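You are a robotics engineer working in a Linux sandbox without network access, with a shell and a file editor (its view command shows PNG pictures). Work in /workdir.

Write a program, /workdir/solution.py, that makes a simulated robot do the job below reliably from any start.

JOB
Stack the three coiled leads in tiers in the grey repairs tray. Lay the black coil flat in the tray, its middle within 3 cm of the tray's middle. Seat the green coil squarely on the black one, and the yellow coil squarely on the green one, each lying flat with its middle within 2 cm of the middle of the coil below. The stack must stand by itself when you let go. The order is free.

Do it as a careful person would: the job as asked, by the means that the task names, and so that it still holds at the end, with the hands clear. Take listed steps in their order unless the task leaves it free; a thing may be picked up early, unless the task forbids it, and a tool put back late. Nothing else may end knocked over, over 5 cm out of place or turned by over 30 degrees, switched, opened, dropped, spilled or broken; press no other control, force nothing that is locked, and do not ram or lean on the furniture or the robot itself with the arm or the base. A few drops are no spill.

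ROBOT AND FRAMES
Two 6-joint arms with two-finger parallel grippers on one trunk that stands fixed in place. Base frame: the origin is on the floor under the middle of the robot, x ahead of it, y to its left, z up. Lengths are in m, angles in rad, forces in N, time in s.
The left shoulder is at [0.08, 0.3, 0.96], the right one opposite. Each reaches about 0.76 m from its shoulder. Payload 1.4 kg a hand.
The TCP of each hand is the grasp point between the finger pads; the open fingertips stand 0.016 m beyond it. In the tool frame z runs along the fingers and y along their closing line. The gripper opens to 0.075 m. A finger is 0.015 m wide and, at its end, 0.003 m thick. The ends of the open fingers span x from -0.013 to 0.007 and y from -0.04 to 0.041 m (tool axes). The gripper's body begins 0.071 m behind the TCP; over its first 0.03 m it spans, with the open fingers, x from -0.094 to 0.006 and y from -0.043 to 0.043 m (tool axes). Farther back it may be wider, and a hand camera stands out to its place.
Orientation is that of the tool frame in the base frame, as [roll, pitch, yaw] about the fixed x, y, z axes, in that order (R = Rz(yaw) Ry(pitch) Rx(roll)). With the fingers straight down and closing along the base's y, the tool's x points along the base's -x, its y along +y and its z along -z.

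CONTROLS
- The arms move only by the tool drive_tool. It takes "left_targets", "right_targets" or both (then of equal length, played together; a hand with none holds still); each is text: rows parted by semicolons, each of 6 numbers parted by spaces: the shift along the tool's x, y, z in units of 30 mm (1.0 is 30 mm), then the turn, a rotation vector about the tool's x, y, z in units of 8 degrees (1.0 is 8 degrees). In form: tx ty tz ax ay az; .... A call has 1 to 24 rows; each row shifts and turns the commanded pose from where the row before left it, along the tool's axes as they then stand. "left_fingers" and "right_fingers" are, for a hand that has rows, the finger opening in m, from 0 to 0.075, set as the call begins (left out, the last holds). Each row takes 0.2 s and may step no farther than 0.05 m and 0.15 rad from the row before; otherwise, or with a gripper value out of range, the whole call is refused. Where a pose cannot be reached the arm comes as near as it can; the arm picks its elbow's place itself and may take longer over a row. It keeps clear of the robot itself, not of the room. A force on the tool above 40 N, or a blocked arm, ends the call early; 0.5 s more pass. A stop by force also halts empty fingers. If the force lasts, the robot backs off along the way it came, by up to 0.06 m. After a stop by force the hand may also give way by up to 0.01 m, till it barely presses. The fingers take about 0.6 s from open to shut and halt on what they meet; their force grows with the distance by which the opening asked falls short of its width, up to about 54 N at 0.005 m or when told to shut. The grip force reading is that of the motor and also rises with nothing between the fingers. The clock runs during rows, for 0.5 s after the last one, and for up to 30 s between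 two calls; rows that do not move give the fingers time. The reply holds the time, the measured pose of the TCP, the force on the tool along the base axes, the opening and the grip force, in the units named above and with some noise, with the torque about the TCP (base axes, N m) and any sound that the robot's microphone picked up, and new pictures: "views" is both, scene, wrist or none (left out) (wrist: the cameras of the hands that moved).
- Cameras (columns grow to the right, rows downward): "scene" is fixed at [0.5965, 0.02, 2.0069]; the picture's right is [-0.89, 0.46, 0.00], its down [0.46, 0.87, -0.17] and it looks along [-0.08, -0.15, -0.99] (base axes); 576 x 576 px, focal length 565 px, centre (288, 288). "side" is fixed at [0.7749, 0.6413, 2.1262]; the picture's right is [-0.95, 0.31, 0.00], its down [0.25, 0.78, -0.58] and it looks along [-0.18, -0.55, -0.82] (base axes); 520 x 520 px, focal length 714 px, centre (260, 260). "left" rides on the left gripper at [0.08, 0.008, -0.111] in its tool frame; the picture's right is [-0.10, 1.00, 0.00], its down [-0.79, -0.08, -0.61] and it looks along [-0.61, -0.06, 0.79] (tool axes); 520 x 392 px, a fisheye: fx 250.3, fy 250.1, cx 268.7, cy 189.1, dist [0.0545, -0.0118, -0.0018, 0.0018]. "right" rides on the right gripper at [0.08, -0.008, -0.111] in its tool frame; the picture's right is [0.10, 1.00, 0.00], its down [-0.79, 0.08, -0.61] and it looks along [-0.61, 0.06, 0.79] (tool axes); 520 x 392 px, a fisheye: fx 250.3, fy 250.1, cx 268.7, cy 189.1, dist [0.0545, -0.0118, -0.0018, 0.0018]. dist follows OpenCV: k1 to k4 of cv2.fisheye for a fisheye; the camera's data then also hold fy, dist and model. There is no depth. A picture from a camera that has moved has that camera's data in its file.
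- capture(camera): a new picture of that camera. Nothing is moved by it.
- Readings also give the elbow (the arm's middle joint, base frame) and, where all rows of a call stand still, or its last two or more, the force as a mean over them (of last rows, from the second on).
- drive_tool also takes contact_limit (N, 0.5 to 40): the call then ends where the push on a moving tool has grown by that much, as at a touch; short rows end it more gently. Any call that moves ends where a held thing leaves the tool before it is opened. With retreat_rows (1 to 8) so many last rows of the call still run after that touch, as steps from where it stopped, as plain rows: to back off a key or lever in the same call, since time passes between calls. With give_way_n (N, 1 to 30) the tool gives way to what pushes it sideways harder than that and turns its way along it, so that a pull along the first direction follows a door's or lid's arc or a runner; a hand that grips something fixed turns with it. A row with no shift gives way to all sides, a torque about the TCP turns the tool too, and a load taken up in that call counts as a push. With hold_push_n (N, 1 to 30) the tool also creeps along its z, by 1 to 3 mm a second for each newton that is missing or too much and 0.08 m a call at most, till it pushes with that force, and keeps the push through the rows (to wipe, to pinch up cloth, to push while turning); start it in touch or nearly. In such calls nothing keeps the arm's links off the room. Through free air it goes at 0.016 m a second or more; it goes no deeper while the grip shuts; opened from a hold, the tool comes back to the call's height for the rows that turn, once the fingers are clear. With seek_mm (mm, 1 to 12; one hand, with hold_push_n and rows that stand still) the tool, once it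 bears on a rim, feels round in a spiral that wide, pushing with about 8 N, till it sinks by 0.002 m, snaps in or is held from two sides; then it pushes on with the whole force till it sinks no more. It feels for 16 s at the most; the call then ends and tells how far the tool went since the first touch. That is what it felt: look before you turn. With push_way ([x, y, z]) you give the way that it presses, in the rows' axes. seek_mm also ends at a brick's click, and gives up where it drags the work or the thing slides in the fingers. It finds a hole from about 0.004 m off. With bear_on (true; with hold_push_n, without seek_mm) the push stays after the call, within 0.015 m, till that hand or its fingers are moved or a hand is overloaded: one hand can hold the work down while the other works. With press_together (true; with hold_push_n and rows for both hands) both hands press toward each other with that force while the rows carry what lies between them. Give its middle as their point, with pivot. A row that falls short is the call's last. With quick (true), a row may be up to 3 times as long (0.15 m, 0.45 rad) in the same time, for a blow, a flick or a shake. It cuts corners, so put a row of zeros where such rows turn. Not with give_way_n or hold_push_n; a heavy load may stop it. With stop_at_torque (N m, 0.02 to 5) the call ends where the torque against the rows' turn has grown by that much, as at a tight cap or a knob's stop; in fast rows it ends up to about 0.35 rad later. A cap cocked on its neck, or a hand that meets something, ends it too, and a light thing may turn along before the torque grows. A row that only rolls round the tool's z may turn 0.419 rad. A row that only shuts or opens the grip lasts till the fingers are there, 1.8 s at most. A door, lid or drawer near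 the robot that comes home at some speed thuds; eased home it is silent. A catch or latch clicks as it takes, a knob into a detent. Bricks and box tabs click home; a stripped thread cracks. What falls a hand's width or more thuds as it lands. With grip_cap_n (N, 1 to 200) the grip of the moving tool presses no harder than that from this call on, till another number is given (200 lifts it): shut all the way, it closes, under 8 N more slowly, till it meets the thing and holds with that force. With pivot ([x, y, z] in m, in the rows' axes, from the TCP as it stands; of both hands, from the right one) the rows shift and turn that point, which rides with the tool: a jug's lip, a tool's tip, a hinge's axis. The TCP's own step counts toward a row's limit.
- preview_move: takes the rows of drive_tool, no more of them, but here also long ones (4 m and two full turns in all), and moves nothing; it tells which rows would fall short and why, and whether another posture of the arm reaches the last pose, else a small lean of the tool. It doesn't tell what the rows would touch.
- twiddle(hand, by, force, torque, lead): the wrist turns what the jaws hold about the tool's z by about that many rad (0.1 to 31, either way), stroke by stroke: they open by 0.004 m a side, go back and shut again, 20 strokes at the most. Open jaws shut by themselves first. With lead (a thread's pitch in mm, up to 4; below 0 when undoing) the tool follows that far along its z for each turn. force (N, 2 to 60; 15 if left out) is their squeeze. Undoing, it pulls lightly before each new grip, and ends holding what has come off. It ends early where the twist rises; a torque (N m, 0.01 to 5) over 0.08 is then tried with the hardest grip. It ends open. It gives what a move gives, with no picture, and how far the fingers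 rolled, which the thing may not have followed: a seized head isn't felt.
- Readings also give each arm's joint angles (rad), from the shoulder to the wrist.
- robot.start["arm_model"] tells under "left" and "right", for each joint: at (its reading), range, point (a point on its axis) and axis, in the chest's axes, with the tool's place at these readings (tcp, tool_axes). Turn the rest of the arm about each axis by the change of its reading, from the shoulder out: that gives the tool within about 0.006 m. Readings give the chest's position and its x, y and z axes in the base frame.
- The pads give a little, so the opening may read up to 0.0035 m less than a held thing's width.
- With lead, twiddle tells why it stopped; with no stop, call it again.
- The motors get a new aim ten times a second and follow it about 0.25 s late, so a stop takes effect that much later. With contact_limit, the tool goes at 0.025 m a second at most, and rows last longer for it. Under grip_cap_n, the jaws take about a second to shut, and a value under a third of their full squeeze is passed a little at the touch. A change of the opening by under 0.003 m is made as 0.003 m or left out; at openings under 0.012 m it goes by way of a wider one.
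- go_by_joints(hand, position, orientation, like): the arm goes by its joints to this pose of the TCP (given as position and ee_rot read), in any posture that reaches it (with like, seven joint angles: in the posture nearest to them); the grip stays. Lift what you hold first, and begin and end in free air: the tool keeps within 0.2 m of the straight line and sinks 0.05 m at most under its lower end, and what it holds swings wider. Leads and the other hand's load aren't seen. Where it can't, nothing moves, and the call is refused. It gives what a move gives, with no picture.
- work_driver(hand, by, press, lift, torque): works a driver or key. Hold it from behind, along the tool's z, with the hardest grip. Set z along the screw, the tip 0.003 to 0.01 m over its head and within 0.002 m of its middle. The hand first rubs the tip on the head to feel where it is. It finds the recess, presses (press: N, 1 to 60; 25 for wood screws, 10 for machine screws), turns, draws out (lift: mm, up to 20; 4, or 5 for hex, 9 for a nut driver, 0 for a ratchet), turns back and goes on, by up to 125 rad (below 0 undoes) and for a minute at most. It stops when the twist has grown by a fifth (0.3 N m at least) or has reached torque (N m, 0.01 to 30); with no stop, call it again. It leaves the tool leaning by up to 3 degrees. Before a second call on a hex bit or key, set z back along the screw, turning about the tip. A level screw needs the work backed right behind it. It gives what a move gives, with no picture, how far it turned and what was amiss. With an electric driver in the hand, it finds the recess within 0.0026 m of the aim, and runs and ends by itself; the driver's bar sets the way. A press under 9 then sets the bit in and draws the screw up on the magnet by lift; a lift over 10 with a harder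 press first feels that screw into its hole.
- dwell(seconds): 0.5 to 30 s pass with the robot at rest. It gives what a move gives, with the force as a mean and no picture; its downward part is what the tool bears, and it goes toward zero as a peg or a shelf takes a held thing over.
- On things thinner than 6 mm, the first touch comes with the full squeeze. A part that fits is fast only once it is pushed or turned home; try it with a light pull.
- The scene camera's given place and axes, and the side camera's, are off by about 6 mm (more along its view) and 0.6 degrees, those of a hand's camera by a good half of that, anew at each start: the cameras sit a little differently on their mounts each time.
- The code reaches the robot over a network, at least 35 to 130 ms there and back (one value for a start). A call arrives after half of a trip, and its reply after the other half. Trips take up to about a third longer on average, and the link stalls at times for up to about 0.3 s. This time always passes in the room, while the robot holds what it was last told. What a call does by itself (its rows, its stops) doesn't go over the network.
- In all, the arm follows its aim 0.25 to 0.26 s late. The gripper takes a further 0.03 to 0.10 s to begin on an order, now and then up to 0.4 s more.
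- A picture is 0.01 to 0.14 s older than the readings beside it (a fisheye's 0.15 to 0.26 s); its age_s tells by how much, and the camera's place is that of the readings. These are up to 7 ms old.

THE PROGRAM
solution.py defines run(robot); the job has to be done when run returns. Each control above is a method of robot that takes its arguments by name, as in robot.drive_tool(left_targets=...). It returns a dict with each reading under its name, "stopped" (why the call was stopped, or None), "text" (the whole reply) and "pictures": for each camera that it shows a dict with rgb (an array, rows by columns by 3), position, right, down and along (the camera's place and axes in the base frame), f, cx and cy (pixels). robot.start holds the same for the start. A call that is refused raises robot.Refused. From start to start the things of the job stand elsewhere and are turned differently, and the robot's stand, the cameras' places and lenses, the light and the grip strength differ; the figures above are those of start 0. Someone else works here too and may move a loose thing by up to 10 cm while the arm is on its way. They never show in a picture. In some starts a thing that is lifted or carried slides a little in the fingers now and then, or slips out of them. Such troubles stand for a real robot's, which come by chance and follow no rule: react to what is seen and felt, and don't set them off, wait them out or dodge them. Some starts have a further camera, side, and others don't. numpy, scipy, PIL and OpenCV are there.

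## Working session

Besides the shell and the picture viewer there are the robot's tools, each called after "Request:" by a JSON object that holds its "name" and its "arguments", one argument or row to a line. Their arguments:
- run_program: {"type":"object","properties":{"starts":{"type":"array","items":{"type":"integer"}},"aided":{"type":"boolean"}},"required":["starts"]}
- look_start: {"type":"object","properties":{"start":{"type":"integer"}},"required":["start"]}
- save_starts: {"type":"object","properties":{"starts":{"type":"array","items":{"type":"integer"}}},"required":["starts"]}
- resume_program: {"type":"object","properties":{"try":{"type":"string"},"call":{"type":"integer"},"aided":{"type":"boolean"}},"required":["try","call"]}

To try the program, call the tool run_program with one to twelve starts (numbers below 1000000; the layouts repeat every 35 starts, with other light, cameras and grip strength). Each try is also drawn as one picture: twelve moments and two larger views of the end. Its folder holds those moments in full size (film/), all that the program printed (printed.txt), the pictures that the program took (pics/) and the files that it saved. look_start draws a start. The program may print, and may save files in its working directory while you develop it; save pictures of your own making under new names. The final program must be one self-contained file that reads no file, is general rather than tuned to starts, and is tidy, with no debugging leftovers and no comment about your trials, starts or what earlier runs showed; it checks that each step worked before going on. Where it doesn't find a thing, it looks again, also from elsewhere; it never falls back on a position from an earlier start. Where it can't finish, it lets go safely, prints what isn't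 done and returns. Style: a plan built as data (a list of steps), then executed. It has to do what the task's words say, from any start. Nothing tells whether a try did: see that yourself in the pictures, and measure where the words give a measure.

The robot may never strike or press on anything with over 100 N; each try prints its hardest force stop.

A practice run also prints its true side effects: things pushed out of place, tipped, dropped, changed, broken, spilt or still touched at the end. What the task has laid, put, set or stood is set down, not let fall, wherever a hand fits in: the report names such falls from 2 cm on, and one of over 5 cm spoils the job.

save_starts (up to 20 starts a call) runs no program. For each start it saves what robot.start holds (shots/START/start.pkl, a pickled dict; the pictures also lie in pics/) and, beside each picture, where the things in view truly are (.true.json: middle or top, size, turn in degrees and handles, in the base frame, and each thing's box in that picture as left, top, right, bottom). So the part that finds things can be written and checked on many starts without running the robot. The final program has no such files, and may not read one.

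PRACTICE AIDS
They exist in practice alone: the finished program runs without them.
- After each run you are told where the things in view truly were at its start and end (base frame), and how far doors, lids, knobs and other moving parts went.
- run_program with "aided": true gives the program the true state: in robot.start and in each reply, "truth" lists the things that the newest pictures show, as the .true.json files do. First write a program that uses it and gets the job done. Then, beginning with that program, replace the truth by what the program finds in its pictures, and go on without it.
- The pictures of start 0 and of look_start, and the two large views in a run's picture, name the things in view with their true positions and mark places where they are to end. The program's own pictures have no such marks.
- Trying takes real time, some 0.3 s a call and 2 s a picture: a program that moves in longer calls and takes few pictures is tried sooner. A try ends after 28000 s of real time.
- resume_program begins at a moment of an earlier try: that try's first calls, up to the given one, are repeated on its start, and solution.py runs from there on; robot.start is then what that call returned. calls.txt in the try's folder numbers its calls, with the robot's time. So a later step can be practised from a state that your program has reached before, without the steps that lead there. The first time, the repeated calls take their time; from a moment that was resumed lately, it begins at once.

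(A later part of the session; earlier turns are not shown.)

```bash
cd /workdir; cat src/c_see.py
```

```text
# ---------------------------------------------------------------- seeing

WOOD = np.array([170.0, 150.0, 122.0])
CELL, EDGE_NOISE = 0.0025, 0.002
GRID = np.stack(np.meshgrid(np.arange(0.15, 1.1, CELL), np.arange(-0.75, 0.75, CELL), indexing="ij"), -1)

Sighting = namedtuple("Sighting", "pose quality shown")
Marks = namedtuple("Marks", "points own tint grain")


def oval(half_axes, angles, z=0.0):
    return np.stack([half_axes[0] * np.cos(angles), half_axes[1] * np.sin(angles), 0 * angles + z], -1)


def coil_outline():
    """Points on the outer face of a coil."""
    angles = np.linspace(0, 2 * np.pi, 60, endpoint=False)
    section = ((-0.003, -0.014), (0.0, -0.010), (0.0, 0.010), (-0.003, 0.014))
    return np.vstack([oval(np.array([0.0585, 0.0665]) + out, angles, z) for out, z in section])


def tray_outline():
    """The rounded corners of the tray."""
    levels = (-TRAY_HEIGHT / 2, TRAY_HEIGHT / 2)
    return np.vstack([block((-x, x), (-y, y), levels) for x, y in TRAY_HALF - 0.008 * np.eye(2)])


def balanced(weights):
    return (weights - weights.mean()) / np.abs(weights - weights.mean()).sum()


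def plug_marks():
    """Points inside a coil, weighted for two dark plugs with bright tips."""
    x, y = np.mgrid[-17:18, -17:18].reshape(2, -1) * 0.002
    x, y = x[np.hypot(x, y) < 0.0345], y[np.hypot(x, y) < 0.0345]
    off = np.abs(np.abs(x) - 0.012)
    tips, bodies = (off < 0.006) & (y > 0.011) & (y < 0.026), (off < 0.008) & (y > -0.024) & (y < 0.01)
    return np.c_[x, y, 0 * x], balanced(1.0 * tips - bodies)


def strap_marks():
    """Points on a coil's top, weighted for a gap in its colour at either strap."""
    angles = rad(np.arange(-24.0, 25, 3))
    arcs = [oval((r, r + 0.008), angles + side, 0.012) for side in (0, np.pi) for r in (0.050, 0.053)]
    return np.vstack(arcs), balanced(np.tile(-1.0 * (np.abs(angles) < rad(7)), 4))


COIL_OUTLINE, TRAY_OUTLINE, PLUG_MARKS, STRAP_MARKS = coil_outline(), tray_outline(), plug_marks(), strap_marks()


def peaks(score, count, least, gap):
    """The cells of a map's highest peaks, at least so high and so many cells apart."""
    score, cells = score.astype(np.float32), []
    while len(cells) < count and score.max() > least:
        cells.append(np.unravel_index(score.argmax(), score.shape))
        least = max(least, 0.5 * score.max())
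        cv2.circle(score, (int(cells[-1][1]), int(cells[-1][0])), gap, 0.0, -1)
    return cells


def correlation(rows, pattern):
    """How well each row follows a pattern, from -1 to 1."""
    if len(pattern) < 20:
        return np.zeros(len(rows))
    rows, pattern = rows - rows.mean(1, keepdims=True), pattern - pattern.mean()
    return rows @ pattern / (np.linalg.norm(rows, axis=1) * length(pattern) + 1e-9)


class View:
    """One picture, balanced on the wood of the bench, with a map of likeness for each kind of thing."""

    def __init__(self, picture, offset=0.0):
        self.picture = picture
        self.origin = np.array(picture["position"], float) + offset
        self.axes = np.array([picture[k] for k in ("right", "down", "along")], float)
        rgb = cv2.GaussianBlur(np.asarray(picture["rgb"], np.float32), (0, 0), 0.6)
        r, g, b = rgb.transpose(2, 0, 1)
        warm = (r > 1.1 * b) & (r > 0.97 * g) & (b > 0.5 * r) & (r > 0.5 * np.percentile(r, 90))
        r, g, b = (rgb * (WOOD / np.median(rgb[warm], axis=0) if warm.sum() > 500 else 1.0)).transpose(2, 0, 1)
        total, top = r + g + b + 20, np.maximum(np.maximum(r, g), b)
        yellow = ramp((np.minimum(r, g) - b) / total, 0.15, 0.27)
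        green = ramp((g - np.maximum(r, b)) / total, 0.025, 0.11)
        plain = 1 - np.maximum(yellow, green)
        cool = ramp((b - r) / total, -0.045, 0.0)
        self.maps = {"yellow": yellow, "green": green,
                     "black": plain * ramp(np.log(top + 1), np.log(75), np.log(24)),
                     "tray": plain * np.maximum(cool * ramp(top, 185, 115), ramp(top, 85, 50)),
                     "wood": plain * np.maximum((1 - cool) * ramp(top, 45, 70), ramp(top, 195, 215)),
                     "light": np.log(total)}
        self.open = np.ones(top.shape, np.float32)
        if picture.get("model") == "fisheye":
            rows, columns = np.indices(top.shape)
            self.open[np.hypot(rows - top.shape[0] / 2, columns - top.shape[1] / 2) > 0.53 * top.shape[1]] = 0

    def solid(self, kind, scale):
        """A thing's map with the narrow gaps between the strands of a coil filled."""
        size = 2 * int(0.004 * scale) + 1
        brush = cv2.getStructuringElement(cv2.MORPH_ELLIPSE, (size, size))
        return cv2.morphologyEx(self.maps[kind], cv2.MORPH_CLOSE, brush)

    def project(self, points):
        picture = self.picture
        x, y, z = np.moveaxis((points - self.origin) @ self.axes.T, -1, 0)
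        if picture.get("model") == "fisheye":
            off = np.maximum(np.hypot(x, y), 1e-9)
            angle = np.minimum(np.arctan2(off, z), 1.6)
            scale = angle * (1 + sum(k * angle ** (2 * i + 2) for i, k in enumerate(picture["dist"]))) / off
        else:
            scale = 1 / np.maximum(z, 1e-3)
        return np.stack([picture["cx"] + picture["f"] * x * scale,
                         picture["cy"] + picture.get("fy", picture["f"]) * y * scale], -1) - 0.5

    def read(self, image, pixels):
        flat = np.clip(pixels, -99, 9999).astype(np.float32).reshape(len(pixels), -1, 2)
        return cv2.remap(image.astype(np.float32), flat, None, cv2.INTER_LINEAR).reshape(pixels.shape[:-1])

    def hide(self, bodies, margin=0):
        """Rule out what lies behind these convex clouds of points, with a margin in pixels."""
        for body in bodies:
            hull = cv2.convexHull(np.clip(self.project(body), -4000, 4000).astype(np.int32))
            cv2.fillConvexPoly(self.open, hull, 0.0)
            cv2.polylines(self.open, [hull], True, 0.0, 2 * margin + 1)

    def share_hidden(self, bodies, coil):
        """How much of a coil's rim these convex clouds would hide."""
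        hulls = [cv2.convexHull(self.project(body).astype(np.float32)) for body in bodies]
        rim = self.project(carry(coil, oval(COIL_MIDLINE + 0.006, rad(np.arange(0.0, 360, 20)))))
        return np.mean([any(cv2.pointPolygonTest(hull, (x, y), True) > -4 for hull in hulls) for x, y in rim])

    def from_above(self, kind, z):
        """A map laid on the level z, and where on it the camera sees."""
        pixels = self.project(np.dstack([GRID, np.full(GRID.shape[:2], z)]))
        seen = self.read(self.open, pixels)
        return self.read(self.maps[kind], pixels) * seen, seen

    def silhouette(self, outline, pose, count=60):
        """Points evenly spread along a thing's edge in the picture, their pixels and the way outward."""
        pixels = self.project(carry(pose, outline))
        hull = cv2.convexHull(pixels.astype(np.float32), returnPoints=False).ravel()
        hull = np.r_[hull, hull[0]]
        run = np.r_[0, np.cumsum(np.linalg.norm(np.diff(pixels[hull], axis=0), axis=1))]
        spread = np.linspace(0, run[-1], count, endpoint=False)
        points = np.stack([np.interp(spread, run, column) for column in outline[hull].T], 1)
        pixels = self.project(carry(pose, points))
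        along = np.roll(pixels, -1, 0) - np.roll(pixels, 1, 0)
        out = along[:, ::-1] * [1, -1] / np.maximum(np.linalg.norm(along, axis=1, keepdims=True), 1e-6)
        return points, pixels, out * np.sign(np.sum(out * (pixels - pixels.mean(0))))

    def edges(self, image, pixels, out, scale, reach):
        """Along each outward line, where the thing's colour ends, how sharply, and whether that is in sight."""
        band = max(2, int(round(0.003 * scale)))
        span = max(2, int(round(reach * scale)))
        steps = np.arange(-span - band, span + band + 1)
        line = pixels[:, None] + out[:, None] * steps[:, None]
        sums = np.cumsum(self.read(image, line), 1)
        shown = np.cumsum(self.read(self.open, line), 1)
        sight = shown[:, 2 * band:] - shown[:, :-2 * band] > 2 * band - 0.5
        drop = sight * (2 * sums[:, band:-band] - sums[:, :-2 * band] - sums[:, 2 * band:]) / band
        where = steps[band:-band] + 0.5
        best = (drop * (1 - 0.4 * (where / (span + 1)) ** 2)).argmax(1)
        near = np.maximum(drop, 0) ** 2 * (np.abs(where - where[best][:, None]) <= 1.5)
        return near @ where / (near.sum(1) + 1e-9), drop[np.arange(len(best)), best], sight[:, span]

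    def fit(self, kind, guess, free, reaches=(0.012, 0.007, 0.004, 0.004)):
        """Fit a thing's outline to the picture. free: how far it may be off the guess, in place and turn."""
        outline = TRAY_OUTLINE if kind == "tray" else COIL_OUTLINE
        scale = self.picture["f"] / length(guess.p - self.origin)
        image, free, change = self.solid(kind, scale), np.array(free), np.zeros(6)

        def posed(c):
            return Pose(guess.p + c[:3] * free[:3], rotation(c[3:] * free[3:]) @ guess.R)

        for reach in reaches:
            points, pixels, out = self.silhouette(outline, posed(change))
            offset, sharp, _ = self.edges(image, pixels, out, scale, reach)
            slopes = np.stack([np.sum((self.project(carry(posed(change + nudge), points)) - pixels) * out, 1)
                               for nudge in 0.01 * np.eye(6)], 1) / 0.01 / scale
            wanted = offset / scale + slopes @ change
            for spread in np.geomspace(reach, max(EDGE_NOISE, reach / 4), 6):
                weight = ramp(sharp, 0.08, 0.45) / (1 + ((wanted - slopes @ change) / spread) ** 2) / EDGE_NOISE ** 2
                change = np.linalg.solve(slopes.T * weight @ slopes + np.eye(6), slopes.T * weight @ wanted)
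        _, pixels, out = self.silhouette(outline, posed(change))
        offset, sharp, sight = self.edges(image, pixels, out, scale, 0.006)
        agree = ramp(sharp, 0.08, 0.3) * ramp(np.abs(offset) / scale, 0.005, 0.003)
        return Sighting(posed(change), agree.sum() / max(sight.sum(), 0.35 * len(sight)), sight.mean())

    def search(self, colour, guess, span, free):
        """Try a coil's outline at all shifts within the span, and fit it from the best one."""
        points, _, out = self.silhouette(COIL_OUTLINE, guess)
        shifts = block(*(0.005 * np.arange(-n, n + 1) for n in np.round(np.array(span) / 0.005)))[:, None]
        pixels = self.project(carry(guess, points) + shifts)
        scale = self.picture["f"] / length(guess.p - self.origin)
        image, score = self.solid(colour, scale), 0
        for step in (0.0025, 0.006):
            inside, outside = pixels - step * scale * out, pixels + step * scale * out
            sight = self.read(self.open, inside) * self.read(self.open, outside)
            score += (sight * (self.read(image, inside) - self.read(image, outside))).sum(1)
        return self.fit(colour, shifted(guess, shifts[score.argmax(), 0]), free)

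    def looks(self, colour, points):
        """At these points, the likeness to a colour and the fine grain of the brightness."""
        tint, fine, coarse = (cv2.GaussianBlur(self.maps[kind], (0, 0), blur)
                              for kind, blur in ((colour, 1.5), ("light", 1.2), ("light", 6.0)))
        pixels = self.project(points)
        return self.read(tint, pixels), self.read(fine - coarse, pixels)

    def marks(self, colour, coil):
        """Points on and just off the side of a coil that faces the camera, and how they look in this picture."""
        angles = rad(np.arange(0.0, 360, 4))
        points = np.vstack([oval(COIL_MIDLINE + 0.003, angles, z) for z in np.arange(-0.026, 0.023, 0.002)])
        facing = np.sum(points * FLAT * (carry(inverse(coil), self.origin) - points), 1) > 0.0005
        points = points[facing & (self.read(self.open, self.project(carry(coil, points))) > 0.5)]
        own = self.read(cv2.erode(self.solid(colour, 1000), np.ones((5, 5))), self.project(carry(coil, points))) > 0.5
        return Marks(points, own, *self.looks(colour, carry(coil, points)))

    def trace(self, colour, marks, poses):
        """For each pose of a coil, how well its marks from an earlier picture match this one."""
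        tint, grain = self.looks(colour, np.array([carry(pose, marks.points) for pose in poses]))
        return (correlation(tint, marks.tint) + correlation(grain[:, marks.own], marks.grain[marks.own])) / 2

    def coil_yaw(self, colour, centre):
        """The turn of a level coil, told by its two plugs and by the straps that break its colour."""
        yaws = rad(np.arange(0, 360, 3))
        score = 0
        for kind, (points, weights) in (("light", PLUG_MARKS), (colour, STRAP_MARKS)):
            pixels = self.project(np.array([carry(Pose(centre, turn(2, yaw)), points) for yaw in yaws]))
            score += self.read(self.maps[kind], pixels) @ weights
        return yaws[score.argmax()]

    def ring_spots(self, colour, z, count=3):
        """The likeliest middles of a coil of this colour on the level z."""
        image, _ = self.from_above(colour, z)
        x, y = np.mgrid[-34:35, -34:35] * CELL
        radius, sector = np.hypot(x, y), np.floor(np.arctan2(y, x) / rad(30)) % 12
        scores = []
        for k in range(12):
            wall, inside, outside = (
                cv2.filter2D(image, -1, np.float32(band / band.sum()))
                for band in ((sector == k) & (radius > a) & (radius < b)
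                             for a, b in ((0.048, 0.065), (0.029, 0.039), (0.074, 0.084))))
            scores.append(np.clip(wall - np.maximum(0.7 * inside, outside), 0, 0.5))
        return [np.r_[GRID[cell], z] for cell in peaks(np.mean(scores, 0), count, 0.06, 16)]

    def find_coil(self, colour, levels):
        """The best sighting of a level coil with its middle on one of the levels, or None."""
        best = None
        for z in levels:
            for spot in self.ring_spots(colour, z):
                guess = Pose(spot, turn(2, self.coil_yaw(colour, spot)))
                rough = self.fit(colour, guess, (0.01, 0.01, 0.002, 0.01, 0.01, 1.0)).pose.p
                guess = Pose(rough, turn(2, self.coil_yaw(colour, rough)))
                seen = self.fit(colour, guess, (0.01, 0.01, 1e-4, 1e-3, 1e-3, 0.01), (0.005, 0.004))
                if not best or seen.quality * seen.shown > best.quality * best.shown:
                    best = seen
            if best and best.quality > 0.8:
                break
        return best

    def find_tray(self, near=None):
        """The best sighting of the tray, anywhere or near a place: a grey rectangle of its size with wood round it."""
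        z, grid = BENCH + TRAY_HEIGHT / 2, GRID[::2, ::2]
        grey, black, green, yellow, wood = (self.from_above(kind, z)[0][::2, ::2] for kind in ("tray", *COLOURS, "wood"))
        filling = grey * (1 - 0.5 * black) if near is None else np.maximum(grey, np.maximum(green, yellow))
        offsets = np.stack(np.mgrid[-42:43, -42:43], -1) * 2 * CELL
        yaws, scores = rad(np.arange(-90, 90, 10)), []
        for yaw in yaws:
            beyond = (np.abs(offsets @ turn(2, yaw)[:2, :2]) - TRAY_HALF).max(-1)
            inside, border = beyond < 0, (beyond > 0.012) & (beyond < 0.035)
            scores.append(cv2.filter2D(filling, -1, np.float32(inside / inside.sum())) ** 2
                          * cv2.filter2D(wood, -1, np.float32(border / border.sum())))
        scores = np.array(scores) * (1 if near is None else np.linalg.norm(grid - near[:2], axis=-1) < 0.16)
        found = []
        for cell in peaks(scores.max(0), 2, 0.2, 20):
            for k in np.argsort(-scores[:, cell[0], cell[1]])[:3]:
                seen = self.fit("tray", Pose(np.r_[grid[cell], z], turn(2, yaws[k])),
                                (0.02, 0.02, 1e-4, 1e-3, 1e-3, 0.2), (0.025, 0.012, 0.006, 0.004))
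                found.append((scores[k][cell] * seen.quality * seen.shown, seen))
        return max(found, key=lambda option: option[0], default=(0, None))[1]
```

```bash
cd /workdir; cat src/d_plan.py
```

```text
# ---------------------------------------------------------------- what is known of the bench

SURE, VERY_SURE = 0.6, 0.75
LEVELS = [BENCH + COIL_HEIGHT * (tier + 0.5) for tier in range(3)]
COIL_UNDERSIDE = oval(COIL_MIDLINE + COIL_WALL / 2, rad(np.arange(0.0, 360, 10)), -COIL_HEIGHT / 2)


class Bench:
    """The tray, the coils (upper ones last) and the bare wood round them, as last seen."""

    def __init__(self):
        self.tray, self.last_tray, self.coils, self.view = None, None, {}, None
        self.to_bare_edge = self.to_clutter = None
        self.failed, self.fallen, self.faint, self.touched_up = [], set(), set(), Counter()

    def missing(self):
        return [colour for colour in COLOURS if colour not in self.coils] + ["tray"] * (self.tray is None)

    def lay(self, colour, pose):
        self.coils.pop(colour, None)
        self.coils[colour] = pose

    def cover(self, colour):
        """The coils that lie on this one."""
        order = list(self.coils)
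        return [other for other in order[order.index(colour) + 1:]
                if apart(self.coils[other].p, self.coils[colour].p) < 2 * COIL_MIDLINE.min()]

    def beyond_tray(self, points):
        return (np.abs((points - self.tray.p) @ self.tray.R)[..., :2] - TRAY_HALF).max(-1)

    def resting(self, pose, lower):
        """How a coil comes to lie at this place: on the lowest plane that clears all that is under its wall."""
        ring = oval(COIL_MIDLINE, rad(np.arange(0.0, 360, 4))) @ pose.R.T * FLAT
        beyond = self.beyond_tray(pose.p + ring)
        level = BENCH + np.select([beyond < -TRAY_WALL, beyond < 0], [TRAY_FLOOR, TRAY_HEIGHT], 0.0)
        for other in lower:
            offsets = (pose.p + ring - other.p) * FLAT
            top = other.p[2] + (COIL_HEIGHT / 2 - offsets @ other.R[:, 2]) / other.R[2, 2]
            level = np.where(np.linalg.norm(offsets, axis=1) < COIL_REACH - 0.002, np.maximum(level, top), level)
        dx, dy, z = linprog(UP, A_ub=-(ring + UP), b_ub=-level, bounds=[(-1, 1), (-1, 1), (0, 2)]).x
        normal = unit(np.array([-dx, -dy, 1.0]))
        tip = rotation(unit(np.cross(UP, normal)) * np.arccos(normal[2]))
        return Pose(np.r_[pose.p[:2], z + COIL_HEIGHT / 2 / normal[2]], tip @ turn(2, bearing(pose.R[:, 0])))

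    def note_tray(self, view):
        """Once seen, the tray is sought near that place. The coils in it move with it."""
        before = self.last_tray
        found = view.find_tray(before and before.p)
        self.tray = found.pose if found and found.quality > SURE and found.shown > 0.5 else None
        if before and self.tray and apart(before.p, self.tray.p) > 0.008:
            for colour, coil in self.coils.items():
                if apart(coil.p, before.p) < 0.06:
                    self.coils[colour] = shifted(coil, self.tray.p - before.p)
        self.last_tray = self.tray or before

    def note_coil(self, view, colour):
        """A coil that lies hidden under another is taken to be there still."""
        known = self.coils.get(colour)
        covered = bool(known and self.cover(colour))
        levels = ([known.p[2]] if known else []) + ([] if covered else LEVELS)
        found = view.find_coil(colour, levels)
        if found and found.quality > (VERY_SURE if covered else SURE):
            moved = apart(found.pose.p, known.p) if known else np.inf
            if moved > 0.04 and not covered:
                self.lay(colour, found.pose)
            elif moved > 0.012 or not covered:
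                self.coils[colour] = found.pose
        elif not covered:
            self.coils.pop(colour, None)
            return
        view.hide([carry(self.coils[colour], COIL_OUTLINE)])

    def survey(self, view, wanted):
        """Find the wanted things in a picture, upper coils first, and work out how each coil rests."""
        if "tray" in wanted:
            self.note_tray(view)
        for colour in self.missing() + list(reversed(self.coils)):
            if colour in wanted and colour != "tray":
                self.note_coil(view, colour)
        lower = []
        for colour, coil in self.coils.items() if self.tray else ():
            for _ in range(3):
                ray, rest = coil.p - view.origin, self.resting(coil, lower)
                coil = Pose(view.origin + ray * (rest.p[2] - view.origin[2]) / ray[2], rest.R)
            self.coils[colour] = coil
            lower.append(coil)

    def unchanged(self, view, place, but=None):
        """Whether the things near a place still lie where they did, as far as they can be seen."""
        for name, known in [("tray", self.tray), *self.coils.items()]:
            if name == but or name in self.faint or apart(known.p, place) > 0.25 or name != "tray" and self.cover(name):
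                continue
            here = view.fit(name, known, (0.01, 0.01, 1e-4, 1e-3, 1e-3, 0.02))
            if here.shown > (0.4 if name == "tray" else 0.65):
                if here.quality < 0.35 or apart(here.pose.p, known.p) > 0.008:
                    return False
            elif name != "tray":
                found = view.find_coil(name, [known.p[2]])
                if found and found.quality > VERY_SURE and found.shown > 0.4 and apart(found.pose.p, known.p) > 0.012:
                    return False
        return True

    def chart(self, view):
        """Map the bare wood, and the clutter: whatever is bulky and neither wood, tray nor coil."""
        self.view = view
        ground = np.dstack([GRID, np.full(GRID.shape[:2], BENCH)])
        pixels = view.project(ground)
        other = (view.read(view.maps["wood"], pixels) < 0.5).astype(np.uint8)
        for outline, pose in [(TRAY_OUTLINE, self.tray)] + [(COIL_OUTLINE, coil) for coil in self.coils.values()]:
            shade = np.zeros(view.open.shape, np.uint8)
            cv2.fillConvexPoly(shade, cv2.convexHull(view.project(carry(pose, outline)).astype(np.int32)), 1)
            other[view.read(cv2.dilate(shade, np.ones((7, 7))), pixels) > 0] = 0
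        self.to_bare_edge, self.to_clutter = (
            CELL * cv2.distanceTransform(1 - cv2.morphologyEx(mask, cv2.MORPH_OPEN, np.ones((size, size))),
                                         cv2.DIST_L2, 5)
            for mask, size in ((other, 2), (other * (view.read(view.open, pixels) > 0.5).astype(np.uint8), 9)))

    def room(self, points, but=None):
        """The least gap between these points and the tray's wall or any coil but the one named."""
        wall = np.abs(self.beyond_tray(points) + TRAY_WALL / 2) - TRAY_WALL / 2
        gaps = [np.maximum(wall, points[..., 2] - BENCH - TRAY_HEIGHT).min()]
        for colour, coil in self.coils.items():
            if colour != but:
                x, y, z = np.moveaxis((points - coil.p) @ coil.R, -1, 0)
                gaps.append(np.maximum(np.hypot(x, y) - COIL_REACH, z - COIL_HEIGHT / 2).min())
        return min(gaps)

    def clutter_room(self, points):
        """The same for the clutter, taken to be a little higher than the tray."""
        cells = np.clip(((points[..., :2] - GRID[0, 0]) / CELL).astype(int), 0, np.array(GRID.shape[:2]) - 1)
        return np.maximum(self.to_clutter[cells[..., 0], cells[..., 1]], points[..., 2] - BENCH - 0.06).min()

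    def bare_spots(self, colour):
        """Places on the bench where this coil could be laid down clear of everything."""
        spots = np.c_[GRID[::8, ::8].reshape(-1, 2), self.to_bare_edge[::8, ::8].ravel()]
        spots = spots[spots[:, 2] > COIL_REACH + 0.012] * FLAT + (BENCH + COIL_HEIGHT / 2) * UP
        return [spot for spot in spots if self.room(spot - COIL_HEIGHT * UP, colour) > COIL_REACH + 0.025]


# ---------------------------------------------------------------- choosing a move

OPEN_TO_TAKE, OPEN_TO_LEAVE = 0.042, 0.035
GRIP_HEIGHT, HOVER, CARRYING_HEIGHT, HOOK_FORCE = 0.008, 0.045, 1.04, 3.5
PITCHES = rad((15, 26, 35, 42, 47, 54, 60, 66))
HAND_TO_TAKE, HAND_TO_LEAVE, HAND_SHUT = (np.vstack(hand_parts(w)) for w in (OPEN_TO_TAKE, OPEN_TO_LEAVE, 0.0))

Landing = namedtuple("Landing", "cost above down")
Move = namedtuple("Move", "cost steps")
NO_LANDING, NO_MOVE = Landing(np.inf, None, None), Move(np.inf, [])


def cheapest(options, default):
    return min(options, key=lambda option: option[0], default=default)


def crowding(bench, arm, points, but=None):
    """A cost for coming near the bench top, the tray, a coil, the clutter or the other arm where it is parked."""
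    gap = bench.room(points, but)
    to_other = np.maximum(points[:, 0] - 0.37, np.abs(points[:, 1] + ARM_BASE[arm.hand][1]) - 0.05).min()
    if gap < -0.002 or points[:, 2].min() < BENCH or to_other < 0.04:
        return np.inf
    return 3 * (ramp(gap, 0.02, 0.0) ** 2 + ramp(bench.clutter_room(points), 0.02, 0.0) + ramp(to_other, 0.08, 0.04))


def stiff_aloft(arm, tool):
    """A cost for a pose that the wrist cannot keep at the height of carrying."""
    aloft = Pose(np.r_[tool.p[:2], CARRYING_HEIGHT], tool.R)
    return 0.0 if arm.strain(aloft) < np.inf else length(arm.nearest(aloft).p - aloft.p) / 0.03


def tried_before(bench, tool):
    """A cost for a pose like one that has already failed."""
    return 2.0 * sum(length(tool.p - old.p) < 0.025 and length(rotvec(tool.R.T @ old.R)) < 0.35 for old in bench.failed)


def wall_grasp(angle, side, pitch):
    """The tool's pose, in a coil's axes, with one finger on either side of its wall."""
    point = oval(COIL_MIDLINE, angle, GRIP_HEIGHT)
    heading = bearing(point[:2] / COIL_MIDLINE ** 2) + side * np.pi / 2
    return Pose(point, turn(2, heading) @ turn(1, -pitch) @ FINGERS_DOWN)


def slid(grasp, sag, swing, drop):
    """A grasp after the coil has sagged and swung about the fingers and dropped between them."""
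    out = unit(grasp.p * FLAT)
    R = rotation(sag * np.cross(out, UP) + swing * out)
    return compose(inverse(Pose(grasp.p - R @ grasp.p - drop * UP, R)), grasp)


def grasp_cost(bench, arm, colour, tool, degrees):
    """How awkward a grasp is that lies so many degrees round the wall from the plugs' tips."""
    ahead = unit(tool.R[:, 2] * FLAT) @ arm.outward(tool.p)[0]
    strain = arm.strain(tool, 0.006) + arm.strain(shifted(tool, HOVER * UP), 0.003) if ahead > -0.2 else np.inf
    if strain == np.inf:
        return np.inf
    in_the_way = np.interp(abs(degrees), (16, 40, 50, 64, 72, 90, 108, 116, 128),
                           (0.0, 1.3, 0.9, 0.1, 0.2, 1.0, 0.2, 0.3, 1.5))
    near_edge = 1.5 * ramp(bench.clutter_room(tool.p), 0.08, 0.03)
    return (strain + in_the_way + near_edge + 1.5 * ramp(ahead, 0.6, -0.2) + stiff_aloft(arm, tool)
            + tried_before(bench, tool) + crowding(bench, arm, carry(tool, HAND_TO_TAKE), colour))


def grasps(bench, arm, colour, coil):
    """For each side and pitch of the hand, the best place on the wall: away from plugs, straps and leads."""
    for side in (-1, 1):
        for pitch in PITCHES:
            options = [(degrees, wall_grasp(rad(90.0 + degrees), side, pitch)) for degrees in range(-128, 129, 8)]
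            cost, grasp = cheapest([(grasp_cost(bench, arm, colour, compose(coil, grasp), degrees), grasp)
                                    for degrees, grasp in options], None)
            if cost < np.inf:
                yield cost + ((pitch - rad(32)) / rad(22)) ** 2, grasp


def landing(bench, arm, colour, grasp, seat, spare, yaws=None):
    """The best way to lay a held coil on a seat. Where the arm is too short, the coil comes in with its far side up."""
    out, _ = arm.outward(seat)
    heel = seat - COIL_MIDLINE.mean() * out - COIL_HEIGHT / 2 * UP
    rim = BENCH + TRAY_HEIGHT + COIL_HEIGHT / 2 - seat[2] if bench.beyond_tray(seat) < 0 else 0.0
    rise = (max(rim, 0.0) + 0.025) * UP
    tips = [rotation(np.cross(out, UP) * rad(tilt)) for tilt in range(0, 29, 2)]

    def flattest(yaw, lift):
        for tip in tips:
            coil = Pose(heel + tip @ (seat - heel) + lift, tip @ turn(2, yaw))
            strain = arm.strain(compose(coil, grasp), spare)
            if strain < np.inf:
                return coil, strain
        return None, np.inf

    options = []
    for yaw in yaws or bearing(out) + rad(np.arange(-80, 81, 10)) - bearing(grasp.R[:, 2] - grasp.R[:, 0]):
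        down, strain = flattest(yaw, 0 * UP)
        above, strain_above = flattest(yaw, rise) if down else (None, np.inf)
        if above:
            cost = (strain + strain_above) / 2 + tilt_of(down) / rad(3) + tilt_of(above) / rad(12)
            tool = compose(down, grasp)
            cost += crowding(bench, arm, carry(tool, HAND_TO_LEAVE), colour) + tried_before(bench, tool)
            cost += stiff_aloft(arm, compose(above, grasp))
            options += [Landing(cost, above, down)] * bool(cost < np.inf)
    return cheapest([way._replace(cost=way.cost + np.interp(
        bench.view.share_hidden(arm.bodies(compose(way.above, grasp)), way.above), (0.35, 0.6, 0.75), (0, 1.5, 8)))
        for way in sorted(options, key=lambda way: way.cost)[:8]], NO_LANDING)


def transfer(bench, arm, colour, coil, seat):
    """The best way for one hand to take a coil and lay it on a seat: cost, grasp and landing."""
    best = np.inf, None, NO_LANDING
    if arm.outward(coil.p)[1] < 0.70 and arm.outward(seat)[1] < 0.72:
        for cost, grasp in sorted(grasps(bench, arm, colour, coil), key=lambda option: option[0]):
            if cost < best[0]:
                way = landing(bench, arm, colour, grasp, seat, 0.008)
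                best = cheapest([best, (cost + way.cost, grasp, way)], None)
    return best


def carry_steps(arm, colour, grasp, target):
    return [("take", arm, colour, grasp), ("lay", arm, target)]


def direct_move(bench, arms, colour, seat, target):
    options = [(*transfer(bench, arm, colour, bench.coils[colour], seat), arm) for arm in arms]
    cost, grasp, _, arm = cheapest(options, None)
    return Move(cost, carry_steps(arm, colour, grasp, target)) if cost < np.inf else NO_MOVE


def relay_move(bench, arms, colour, seat):
    """Lay the coil on bare wood, where the arm that is nearer to the seat can take it anew."""
    coil, moves = bench.coils[colour], []
    first, second = (min(arms, key=lambda arm: arm.outward(point)[1]) for point in (coil.p, seat))

    def awkward(spot):
        return (sum(max(arm.outward(spot)[1] - 0.5, 0.0) ** 2 * 100 for arm in (first, second)) + apart(spot, coil.p)
                + 0.7 * ramp(bench.room(spot - COIL_HEIGHT * UP, colour), 0.16, 0.09))

    spots = sorted((spot for spot in bench.bare_spots(colour) if apart(spot, coil.p) > 0.04), key=awkward)
    for _ in range(4):
        if spots:
            cost, grasp, way = transfer(bench, first, colour, coil, spots[0])
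            if cost < np.inf:
                laid = Pose(spots[0], turn(2, bearing(way.down.R[:, 0])))
                onward = min(transfer(bench, second, colour, laid, seat)[0], 100.0)
                moves.append(Move(cost + onward + 1.0, carry_steps(first, colour, grasp, spots[0])))
            spots = [spot for spot in spots if apart(spot, spots[0]) > 0.035]
    return cheapest(moves, NO_MOVE)


def hook_pose(way, heading, pitch, roll):
    """The tool's pose, from a coil's middle, with the shut fingertips just inside the wall on the side it is to go."""
    R = turn(2, heading) @ turn(1, -pitch) @ turn(2, roll) @ FINGERS_DOWN
    return Pose(0.036 * way + (COIL_HEIGHT / 2 - 0.005) * UP - FINGERTIP * R[:, 2], R)


def drawing_move(bench, arms, colour):
    """Hook a coil that lies too far for a grasp and draw it nearer."""
    coil, moves = bench.coils[colour], []
    arm = min(arms, key=lambda arm: arm.outward(coil.p)[1])
    out, distance = arm.outward(coil.p)
    for veer in rad((0, -15, 15, -30, 30, -45, 45)):
        way = -turn(2, veer) @ out
        for stroke in np.array([1.0, 0.6]) * np.clip((distance - 0.55) / np.cos(veer), 0.05, 0.12):
            trail = np.linspace(0, stroke, 5)[:, None, None] * way
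            if bench.room(carry(coil, COIL_UNDERSIDE) + trail[1:], colour) < 0.004:
                continue
            for heading in bearing(out) + rad((0, -15, 15)):
                for roll in rad((0, -30, 30, -55, 55, -75, 75, -95, 95)):
                    for pitch in rad(np.arange(40, 83, 3)):
                        hook = hook_pose(way, heading, pitch, roll)
                        tool = shifted(hook, coil.p)
                        if arm.strain(shifted(tool, 0.015 * UP), 0.012) < np.inf:
                            points = carry(tool, HAND_SHUT)
                            cost = (pitch / rad(10) + abs(roll) / rad(60) + abs(veer) / rad(25) - 25 * stroke
                                    + tried_before(bench, tool)
                                    + 300 * max(BENCH + 0.012 - points[:, 2].min(), 0.0)
                                    + 300 * max(0.012 - bench.room(points + trail, colour), 0.0))
                            moves.append(Move(cost, [("draw", arm, colour, hook, stroke * way)]))
                            break
    return cheapest(moves, NO_MOVE)


def next_move(bench, arms, colour, seat, target):
    """The next move that brings a coil toward its seat."""
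    move = direct_move(bench, arms, colour, seat, target)
    if move.cost > 5:
        move = cheapest([move, relay_move(bench, arms, colour, seat)], None)
    return move if move.cost < 100 else drawing_move(bench, arms, colour)


def seat_on(bench, arms, below):
    """Where a coil's middle is to go: on the middle of what is below, a little nearer if that is a long reach."""
    base = bench.tray if below == "tray" else bench.coils[below]
    outs, distances = zip(*(arm.outward(base.p) for arm in arms))
    if below == "tray":
        nearer, z = 0.015 * ramp(min(distances), 0.56, 0.62), BENCH + TRAY_FLOOR + COIL_HEIGHT / 2
    else:
        nearer, z = 0.003 * ramp(min(distances), 0.61, 0.65), base.p[2] + COIL_HEIGHT
    return np.r_[(base.p - nearer * unit(sum(outs)))[:2], z]
```

```bash
cd /workdir; cat src/e_run.py; cat dbg.py
```

```text
# ---------------------------------------------------------------- doing it

PARKED = {hand: Pose(np.array([0.24, base[1], 1.01]), turn(1, -rad(12)) @ FINGERS_DOWN)
          for hand, base in ARM_BASE.items()}
LOOKOUT = {hand: Pose(np.array([0.38, 0.7 * base[1], 1.14]), turn(1, -rad(30)) @ FINGERS_DOWN)
           for hand, base in ARM_BASE.items()}
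SLIDES = block(rad(np.arange(-10, 37, 2)), rad(np.arange(-24, 25, 2)), np.arange(0.0, 0.009, 0.002))

Load = namedtuple("Load", "colour grasp marks origin taken offset first_grasp")


class Worker:
    """Carries out the steps. Each returns whether it worked."""

    def __init__(self, robot):
        self.robot, self.bench = robot, Bench()
        self.arms = [Arm(robot, hand) for hand in HANDS]
        self.load = None

    def look(self, camera="scene"):
        """A new picture, with what the arms hide ruled out."""
        picture = self.robot.capture(camera=camera)["pictures"][camera]
        riding = [arm for arm in self.arms if arm.hand == camera]
        view = View(picture, riding[0].offset if riding else 0.0)
        if riding:
            view.hide(riding[0].bodies()[:3], 5)
        else:
            view.hide([body for arm in self.arms for body in arm.bodies()], 4)
        return view

    def route(self, arm, goal, fingers=None):
        """The two upper corners of the lowest clear way to a goal. It leaves room for a held coil to sag."""
        start, load, bench = arm.pose, self.load, self.bench
        grasps_to_allow = [load.grasp, slid(load.grasp, rad(18), 0.0, 0.0)] if load else []
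        cloud = np.vstack(hand_parts(arm.opening if fingers is None else fingers)
                          + [carry(inverse(grasp), COIL_UNDERSIDE) for grasp in grasps_to_allow])
        ways = []
        for z in np.arange(min(start.p[2], goal.p[2]), 1.15, 0.01):
            ends = [shifted(pose, max(z - pose.p[2], 0.0) * UP) for pose in (start, goal)]
            points = np.array([carry(arm.nearest(pose), cloud) for pose in ends[:1] + between(*ends, 0.012)])
            gap = points[..., 2].min() - BENCH
            if bench.view and not bench.missing():
                gap = min(gap, bench.room(points, load and load.colour), bench.clutter_room(points))
            else:
                gap -= 3 * COIL_HEIGHT
            ways.append((-gap, ends))
            if gap > (0.024 if load else 0.034):
                break
        return cheapest(ways, None)[1]

    def travel(self, arm, goal, fingers=None):
        """Take the empty hand up, across and down to a goal."""
        return arm.go(*self.route(arm, goal, fingers), goal, fingers=fingers)

    def ferry(self, arm, goal):
        """Lift the held coil until it is seen to hang clear, and take it across to above a goal."""
        for _ in range(4):
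            up, over = self.route(arm, goal)
            if arm.pose.p[2] > arm.nearest(up).p[2] - 0.006:
                break
            if not arm.go(up, step=0.02):
                return False
            self.check_grasp(arm)
        return arm.go(up, over)

    def park(self):
        """Draw both arms back from the bench. One that sticks on the way rises and sets out anew."""
        for arm in self.arms:
            home = PARKED[arm.hand]
            if length(arm.pose.p - home.p) > 0.05 and not self.travel(arm, home, OPEN_TO_LEAVE):
                high = Pose(np.r_[(arm.pose.p - 0.02 * arm.outward(arm.pose.p)[0])[:2], 1.07], arm.pose.R)
                arm.go(shifted(arm.pose, 0.04 * UP), high, free=False)
                arm.rest_at(arm.nearest(high))
                self.travel(arm, home, OPEN_TO_LEAVE)
            if not arm.in_step:
                arm.rest_at(home)
            arm.trim = np.zeros(3)

    def other_views(self):
        """Pictures of the bench from elsewhere."""
        if "side" in self.robot.start["pictures"]:
            yield self.look("side")
        for arm in self.arms:
            self.travel(arm, LOOKOUT[arm.hand])
            views = self.look(), self.look(arm.hand)
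            self.park()
            yield from views

    def survey(self):
        """Look at the whole bench with the arms drawn back; for what is not found, look again and from elsewhere."""
        bench = self.bench
        self.park()
        view = self.look()
        bench.survey(view, ("tray",) + COLOURS)
        if bench.missing():
            bench.survey(self.look(), bench.missing())
        bench.faint = set(bench.missing())
        for other in self.other_views() if bench.missing() else ():
            bench.survey(other, bench.missing())
            if not bench.missing():
                break
        if bench.tray:
            bench.chart(view)

    def approach(self, arm, colour, goal, fingers):
        """Hover over the goal, and set the hand right by its own camera."""
        coil, hover, offset = self.bench.coils[colour], shifted(goal, HOVER * UP), arm.offset
        spot, sighted = compose(inverse(coil), goal).p, False
        arrived = self.travel(arm, hover, fingers)
        for _ in range(3 if arrived else 0):
            seen = self.look(arm.hand).search(colour, coil, (0.03, 0.03, 0.015), (0.01, 0.01, 0.01, 0.06, 0.06, 0.03))
            sighted = seen.quality > SURE and seen.shown > 0.35
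            if not sighted:
                break
            arm.offset = arm.offset + goal.p - carry(seen.pose, spot)
            if apart(arm.pose.p, hover.p) < 0.006:
                break
            sighted = arm.go(hover, step=0.012)
        if sighted and self.bench.unchanged(self.look(), goal.p):
            return length(rotvec(arm.nearest(goal).R.T @ goal.R)) < rad(6)
        arm.offset = offset
        return False

    def holding(self, arm):
        return 0.6 * COIL_WALL < arm.opening < 1.8 * COIL_WALL

    def take(self, arm, colour, grasp):
        """Grip a coil by its wall."""
        coil = self.bench.coils[colour]
        goal = compose(coil, shifted(grasp, 0.002 * unit(grasp.p * FLAT)))
        if (self.approach(arm, colour, goal, OPEN_TO_TAKE) and arm.go(goal, step=0.012, free=False)
                and arm.pose.p[2] < goal.p[2] + 0.008):
            arm.grip(0.0, 4)
            if self.holding(arm):
                grasp = shifted(grasp, (arm.pose.p[2] - goal.p[2]) * UP)
                marks = self.look(arm.hand).marks(colour, compose(arm.pose, inverse(grasp)))
                self.load = Load(colour, grasp, marks, coil, arm.pose, arm.offset, grasp)
                arm.burden = inverse(grasp).p, -COIL_WEIGHT * UP
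                return True
            arm.grip(OPEN_TO_LEAVE)
        self.bench.failed.append(goal)
        return False

    def check_grasp(self, arm):
        """See by the hand's camera whether the coil has slid in the fingers, and follow it if so."""
        load = self.load
        options = [slid(load.first_grasp, *slide) for slide in SLIDES]
        match = self.look(arm.hand).trace(load.colour, load.marks, [compose(arm.pose, inverse(g)) for g in options])
        match -= 0.2 * np.array([length(grasp.R - load.grasp.R) for grasp in options])
        if match.max() > 0.3:
            self.load = load._replace(grasp=options[match.argmax()])

    def bring(self, arm, seat):
        """Carry the held coil over a seat and line it up there. Gives its landing, or None."""
        bench, colour = self.bench, self.load.colour
        way = landing(bench, arm, colour, self.load.grasp, seat, 0.004)
        if not way.above or not self.ferry(arm, compose(way.above, self.load.grasp)):
            return None
        for _ in range(4):
            self.check_grasp(arm)
            grasp, view = self.load.grasp, self.look()
            expected = compose(arm.pose, inverse(grasp))
            seen = view.search(colour, expected, (0.035, 0.035, 0), (0.01, 0.01, 1e-3, 0.02, 0.02, 0.05))
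            if seen.quality > SURE and seen.shown > 0.25:
                arm.offset = arm.offset + (seen.pose.p - expected.p) * FLAT
            view.hide([carry(compose(arm.pose, inverse(grasp)), COIL_OUTLINE)], 3)
            if not bench.unchanged(view, seat, colour):
                bench.failed.append(compose(way.down, grasp))
                return None
            yaw = bearing(way.down.R[:, 0])
            for changes in ((0,), (-8, 8, -16, 16)):
                way = landing(bench, arm, colour, grasp, seat, 0.0, [yaw + rad(change) for change in changes])
                if way.above:
                    break
            else:
                return None
            miss = compose(way.above, grasp).p - arm.pose.p
            if length(miss * [1, 1, 0.3]) < 0.005:
                break
            if not arm.go(compose(way.above, grasp), step=0.015):
                return None
        return way if self.holding(arm) else None

    def lower(self, arm, tool):
        """Lower the held coil until it bears. False if it stays too high or is lost."""
        arm.go(shifted(tool, 0.012 * UP), step=0.015, free=False)
        burden, arm.burden = arm.burden, None
        for depth in (0.003, 0.013):
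            arm.go(shifted(tool, -depth * UP), step=0.004, free=False)
            if arm.pose.p[2] > tool.p[2] - depth - 0.003 or not self.holding(arm):
                break
        if self.holding(arm) and arm.pose.p[2] < tool.p[2] + 0.022:
            return True
        arm.burden = burden
        self.bench.failed.append(tool)
        return False

    def release(self, arm, coil):
        """Ease the grip so that a tilted coil settles flat, then open and rise."""
        width, colour = arm.opening, self.load.colour
        for ease in np.arange(0.0035, 0.028 * tilt_of(coil) + 0.001, 0.0035):
            arm.grip(width + ease, 1)
        arm.grip(OPEN_TO_LEAVE)
        self.load = arm.burden = None
        self.bench.lay(colour, coil)
        self.bench.fallen.discard(colour)
        arm.go(shifted(arm.pose, 0.04 * UP), step=0.015, free=False)

    def put_back(self, arm):
        """Return the held coil to where it was taken, unless it has slipped out."""
        load = self.load
        arm.offset = load.offset
        if self.holding(arm):
            self.ferry(arm, shifted(load.taken, HOVER * UP))
        if self.holding(arm):
            self.lower(arm, load.taken)
        if self.holding(arm):
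            self.release(arm, load.origin)
        else:
            self.load = arm.burden = None
            self.bench.coils.pop(load.colour)
            self.bench.fallen.add(load.colour)

    def lay(self, arm, target):
        """Set the held coil down on the thing named, or on a bare spot."""
        way = self.bring(arm, seat_on(self.bench, self.arms, target) if isinstance(target, str) else target)
        if way and self.lower(arm, compose(way.down, self.load.grasp)):
            self.release(arm, way.down)
            return True
        self.put_back(arm)
        return False

    def draw(self, arm, colour, hook, stroke):
        """Press the shut fingertips into a coil and slide it along the bench."""
        goal = shifted(hook, self.bench.coils[colour].p)
        self.bench.failed.append(goal)
        if not self.approach(arm, colour, goal, 0.0):
            return False
        drawn = arm.go(goal, step=0.01, free=False)
        arm.burden = FINGERTIP * UP, HOOK_FORCE * UP
        drawn = drawn and arm.follow([goal] * 4, free=False)
        arm.burden = FINGERTIP * UP, HOOK_FORCE * (UP - unit(stroke))
        drawn = drawn and arm.go(shifted(goal, stroke), step=0.01, free=False)
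        arm.burden = None
        arm.go(shifted(arm.pose, HOVER * UP - 0.05 * stroke), step=0.015, free=False)
        self.bench.coils[colour] = shifted(self.bench.coils[colour], stroke)
        return drawn


# ---------------------------------------------------------------- the job

Tier = namedtuple("Tier", "colour below wanted allowed")

PLAN = [Tier("black", "tray", wanted=0.024, allowed=0.028),
        Tier("green", "black", wanted=0.013, allowed=0.018),
        Tier("yellow", "green", wanted=0.013, allowed=0.018)]
MOST_MOVES, MOST_TOUCH_UPS = 40, 2


def seated(worker, tier, tolerance):
    """Whether a coil is seen to lie flat on the thing below, with its middle within the tolerance."""
    bench = worker.bench
    if {tier.colour, tier.below, "tray"} & set(bench.missing()):
        return False
    coil, base = bench.coils[tier.colour], bench.tray if tier.below == "tray" else bench.coils[tier.below]
    return (apart(coil.p, base.p) < tolerance and tilt_of(coil) < rad(4)
            and abs(coil.p[2] - seat_on(bench, worker.arms, tier.below)[2]) < 0.008)


def next_steps(worker):
    """The steps of the next move, for the lowest tier that needs one."""
    bench, arms = worker.bench, worker.arms
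    for number, tier in enumerate(PLAN, 1):
        colour, upper = tier.colour, COLOURS[number:]
        if {colour, "tray"} & set(bench.missing()):
            return []
        seat = seat_on(bench, arms, tier.below)
        if not seated(worker, tier, tier.allowed):
            in_the_way = [other for other, coil in bench.coils.items() if other in upper
                          and (other in bench.cover(colour) or apart(coil.p, seat) < 2 * COIL_REACH - 0.004)]
            if in_the_way:
                return relay_move(bench, arms, in_the_way[-1], seat).steps
            return next_move(bench, arms, colour, seat, tier.below).steps
        untidy = colour in bench.fallen or not seated(worker, tier, tier.wanted)
        if untidy and not bench.cover(colour) and bench.touched_up[colour] < MOST_TOUCH_UPS:
            bench.touched_up[colour] += 1
            steps = direct_move(bench, arms, colour, seat, tier.below).steps
            if steps:
                return steps
    return []


def run(robot):
    worker = Worker(robot)
    worker.survey()
    for _ in range(MOST_MOVES):
        steps = next_steps(worker)
        if not steps:
            break
        for action, *details in steps:
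            if not getattr(worker, action)(*details):
                break
        worker.survey()
    for name in worker.bench.missing():
        print("Not found:", name)
    left = [tier for tier in PLAN if not seated(worker, tier, tier.allowed)]
    for colour, below, *_ in left:
        print("Not done: the %s coil is not seated on the %s" % (colour, below if below == "tray" else below + " coil"))
    if not left:
        print("Done: black, green and yellow are stacked in the tray.")


import pickle,functools
np.set_printoptions(precision=3,suppress=True,linewidth=170)
LOG=[];S={'truth':None,'pic':0,'n':0,'clock':0}
def mm(v): return str(np.round(np.asarray(v)*1e3).astype(int).tolist()).replace(',','')
class Spy:
    def __init__(s,r): s.r=r;s.start=r.start;s.Refused=r.Refused;S['truth']=r.start.get('truth')
    def __getattr__(s,n):
        f=getattr(s.r,n)
        def g(**k):
            try: rep=f(**k)
            except s.r.Refused as e: print('      !! REFUSED',n,str(e)[:200]);raise
            S['n']+=1;S['clock']=rep.get('clock',S['clock'])
            if n=='capture' and rep.get('truth') and k['camera']=='scene': S['truth']=rep['truth']
            if n=='capture': S['wtruth']=rep.get('truth')
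            if n!='capture': S['rep']=rep
            odd=[l[:200] for l in rep['text'].split('\n') if n!='capture' and l and not l.startswith(('left_','right_','chest','clock','left joints','right joints','truth','Picture','picture'))]
            if rep.get('stopped') or 'out of reach' in rep['text'] or any('thud' in l or 'sound' in l for l in odd): print('      !! call',S['n'],odd)
            return rep
        return g
def true_near(p,name='coiled lead'):
    ts=[t for t in S['truth'] or [] if t['name']==name and 'centre' in t]
    if not ts: return ''
    t=min(ts,key=lambda t:length(np.array(t['centre'])-p));return 'T%s tilt %s'%(mm(t['centre']),t.get('tilt'))
def wrap(cls,name,before=None,after=None):
    f=getattr(cls,name)
    def g(self,*a,**k):
        if before: before(self,*a,**k)
        r=f(self,*a,**k)
        if after: after(self,r,*a,**k)
        return r
    setattr(cls,name,g)
def a_survey(w,r,*a):
    b=w.bench;print('SURVEY call',S['n'],'t%.0f'%S['clock'],'tray',b.tray and mm(b.tray.p[:2]),true_near(b.tray.p,'repairs tray') if b.tray else '',*['| %s %s t%.0f %s'%(c,mm(p.p),np.degrees(tilt_of(p)),true_near(p.p)) for c,p in b.coils.items()])
wrap(Worker,'survey',after=a_survey)
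def b_take(w,arm,c,g): print(' TAKE',arm.hand,c,'angle %.0f pitch %.0f reach %.3f'%(np.degrees(bearing(g.p)),np.degrees(tilt_of(g)),arm.outward(w.bench.coils[c].p)[1]))
def a_take(w,r,arm,c,g): print('   take ->',r,'w',arm.opening,'err',mm(arm.pose.p-compose(w.bench.coils[c],g).p),'read z',mm(arm.reading.p[2]),'F',S['rep'][arm.hand+'_force'])
wrap(Worker,'take',b_take,a_take)
wrap(Worker,'lay',lambda w,arm,t:print(' LAY',arm.hand,w.load.colour,t),lambda w,r,*a:print('   lay ->',r))
wrap(Worker,'release',lambda w,arm,c:print('   release',mm(c.p),'tilt %.0f'%np.degrees(tilt_of(c)),'reach %.3f'%arm.outward(c.p)[1],'offset',mm(arm.offset),'high',mm(arm.pose.p[2]-compose(c,w.load.grasp).p[2])))
wrap(Worker,'put_back',lambda w,arm:print('   PUT BACK w',arm.opening))
wrap(Worker,'draw',lambda w,arm,c,h,s:print(' DRAW',arm.hand,c,'pitch %.0f roll %.0f'%(np.degrees(tilt_of(h)),np.degrees(np.arctan2(h.R[2,1],-h.R[2,0]))),mm(s),'reach %.3f'%arm.outward(w.bench.coils[c].p)[1]),lambda w,r,*a:print('   draw ->',r))
wrap(Bench,'unchanged',after=lambda b,r,*a:r or print('   CHANGED',true_near(a[1])))
def a_go(arm,r,*st,**k):
    if not k.get('free',True) or k.get('step',1)<.02 or length(arm.pose.p-st[-1].p)>.008: print('     go',mm(st[-1].p),'err',mm(arm.pose.p-st[-1].p),'F',S['rep'][arm.hand+'_force'],'w',arm.opening,'' if r else 'FALSE')
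wrap(Arm,'go',after=a_go)
def a_search(v,r,c,g,*a):
    print('    see@%d'%S['n'],'wrist' if 'dist' in v.picture else 'scene',c,'d',mm(r.pose.p-g.p),np.degrees(rotvec(r.pose.R@g.R.T)).round(),'q%.2f s%.2f'%r[1:],'' if 'dist' in v.picture else mm(r.pose.p)+true_near(r.pose.p))
    m=v.open<.5
    LOG.append(('search',S['n'],dict({k:x for k,x in v.picture.items() if k!='rgb'},png=cv2.imencode('.png',np.ascontiguousarray(v.picture['rgb']))[1]),v.origin,np.packbits(m),c,tuple(g),a,tuple(r.pose),r[1:],S['truth']))
wrap(View,'search',after=a_search)
def b_follow(arm,poses,free=True,**k): S['pre']=(arm.trim.copy(),arm.joints(arm.pose))
def a_follow(arm,r,poses,free=True,**k):
    q=arm.posture(poses[-1])
    LOG.append(('follow',S['n'],arm.hand,free,r,q,joints_for(arm.hand,arm.aim),np.delete(np.array(S['rep'][arm.hand+'_joint angles']),2)-[0,0,0,0,np.pi/2,0],S['pre'],arm.brace.copy(),arm.burden,np.array([arm.posture(p) for p in poses]),joints_for(arm.hand,arm.reading)))
    if arm.burden and arm.burden[1][2]>0: print('     press err',mm(arm.pose.p-poses[-1].p),np.degrees(rotvec(arm.pose.R@poses[-1].R.T)).round(),'aim',mm(arm.aim.p-arm.reading.p),'F',S['rep'][arm.hand+'_force'])
wrap(Arm,'follow',b_follow,a_follow)
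def picof(v): return dict({k:x for k,x in v.picture.items() if k!='rgb'},png=cv2.imencode('.png',np.ascontiguousarray(v.picture['rgb']))[1]),v.origin,np.packbits(v.open<.5)
def a_marks(v,r,c,coil): LOG.append(('marks',S['n'],*picof(v),c,tuple(coil),S['wtruth']));print('    marks',len(r[0]))
wrap(View,'marks',after=a_marks)
def a_trace(v,r,c,marks,poses): S['trace']=(v,r.copy(),poses)
wrap(View,'trace',after=a_trace)
def b_check(w,arm): S['g']=w.load.grasp
def a_check(w,_,arm):
    v,r,poses=S['trace'];a=compose(arm.pose,inverse(w.load.grasp));k=np.argmin([length(p.R-a.R)+length(p.p-a.p) for p in poses])
    ts=[t for t in S['wtruth'] or [] if t['name']=='coiled lead' and 'centre' in t];t=min(ts,key=lambda t:length(np.array(t['centre'])-a.p)) if ts else {}
    print('    hold@%d'%S['n'],'match %.2f/%.2f'%(r[k],r.max()),'slide',np.round(SLIDES[k]*[57.3,57.3,1e3]).astype(int),'tilt %.0f'%np.degrees(tilt_of(a)),'true',t.get('tilt'),t and mm(t['centre'][2]-a.p[2]),'w',arm.opening)
    LOG.append(('trace',S['n'],*picof(v),tuple(arm.pose),tuple(S['g']),t))
wrap(Worker,'check_grasp',b_check,a_check)
real_run=run
def run(robot):
    try: real_run(Spy(robot))
    finally:
        pickle.dump(LOG,open('log.pkl','wb'));print('END calls',S['n'],'clock',S['clock']);print('\n'*3000)
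```

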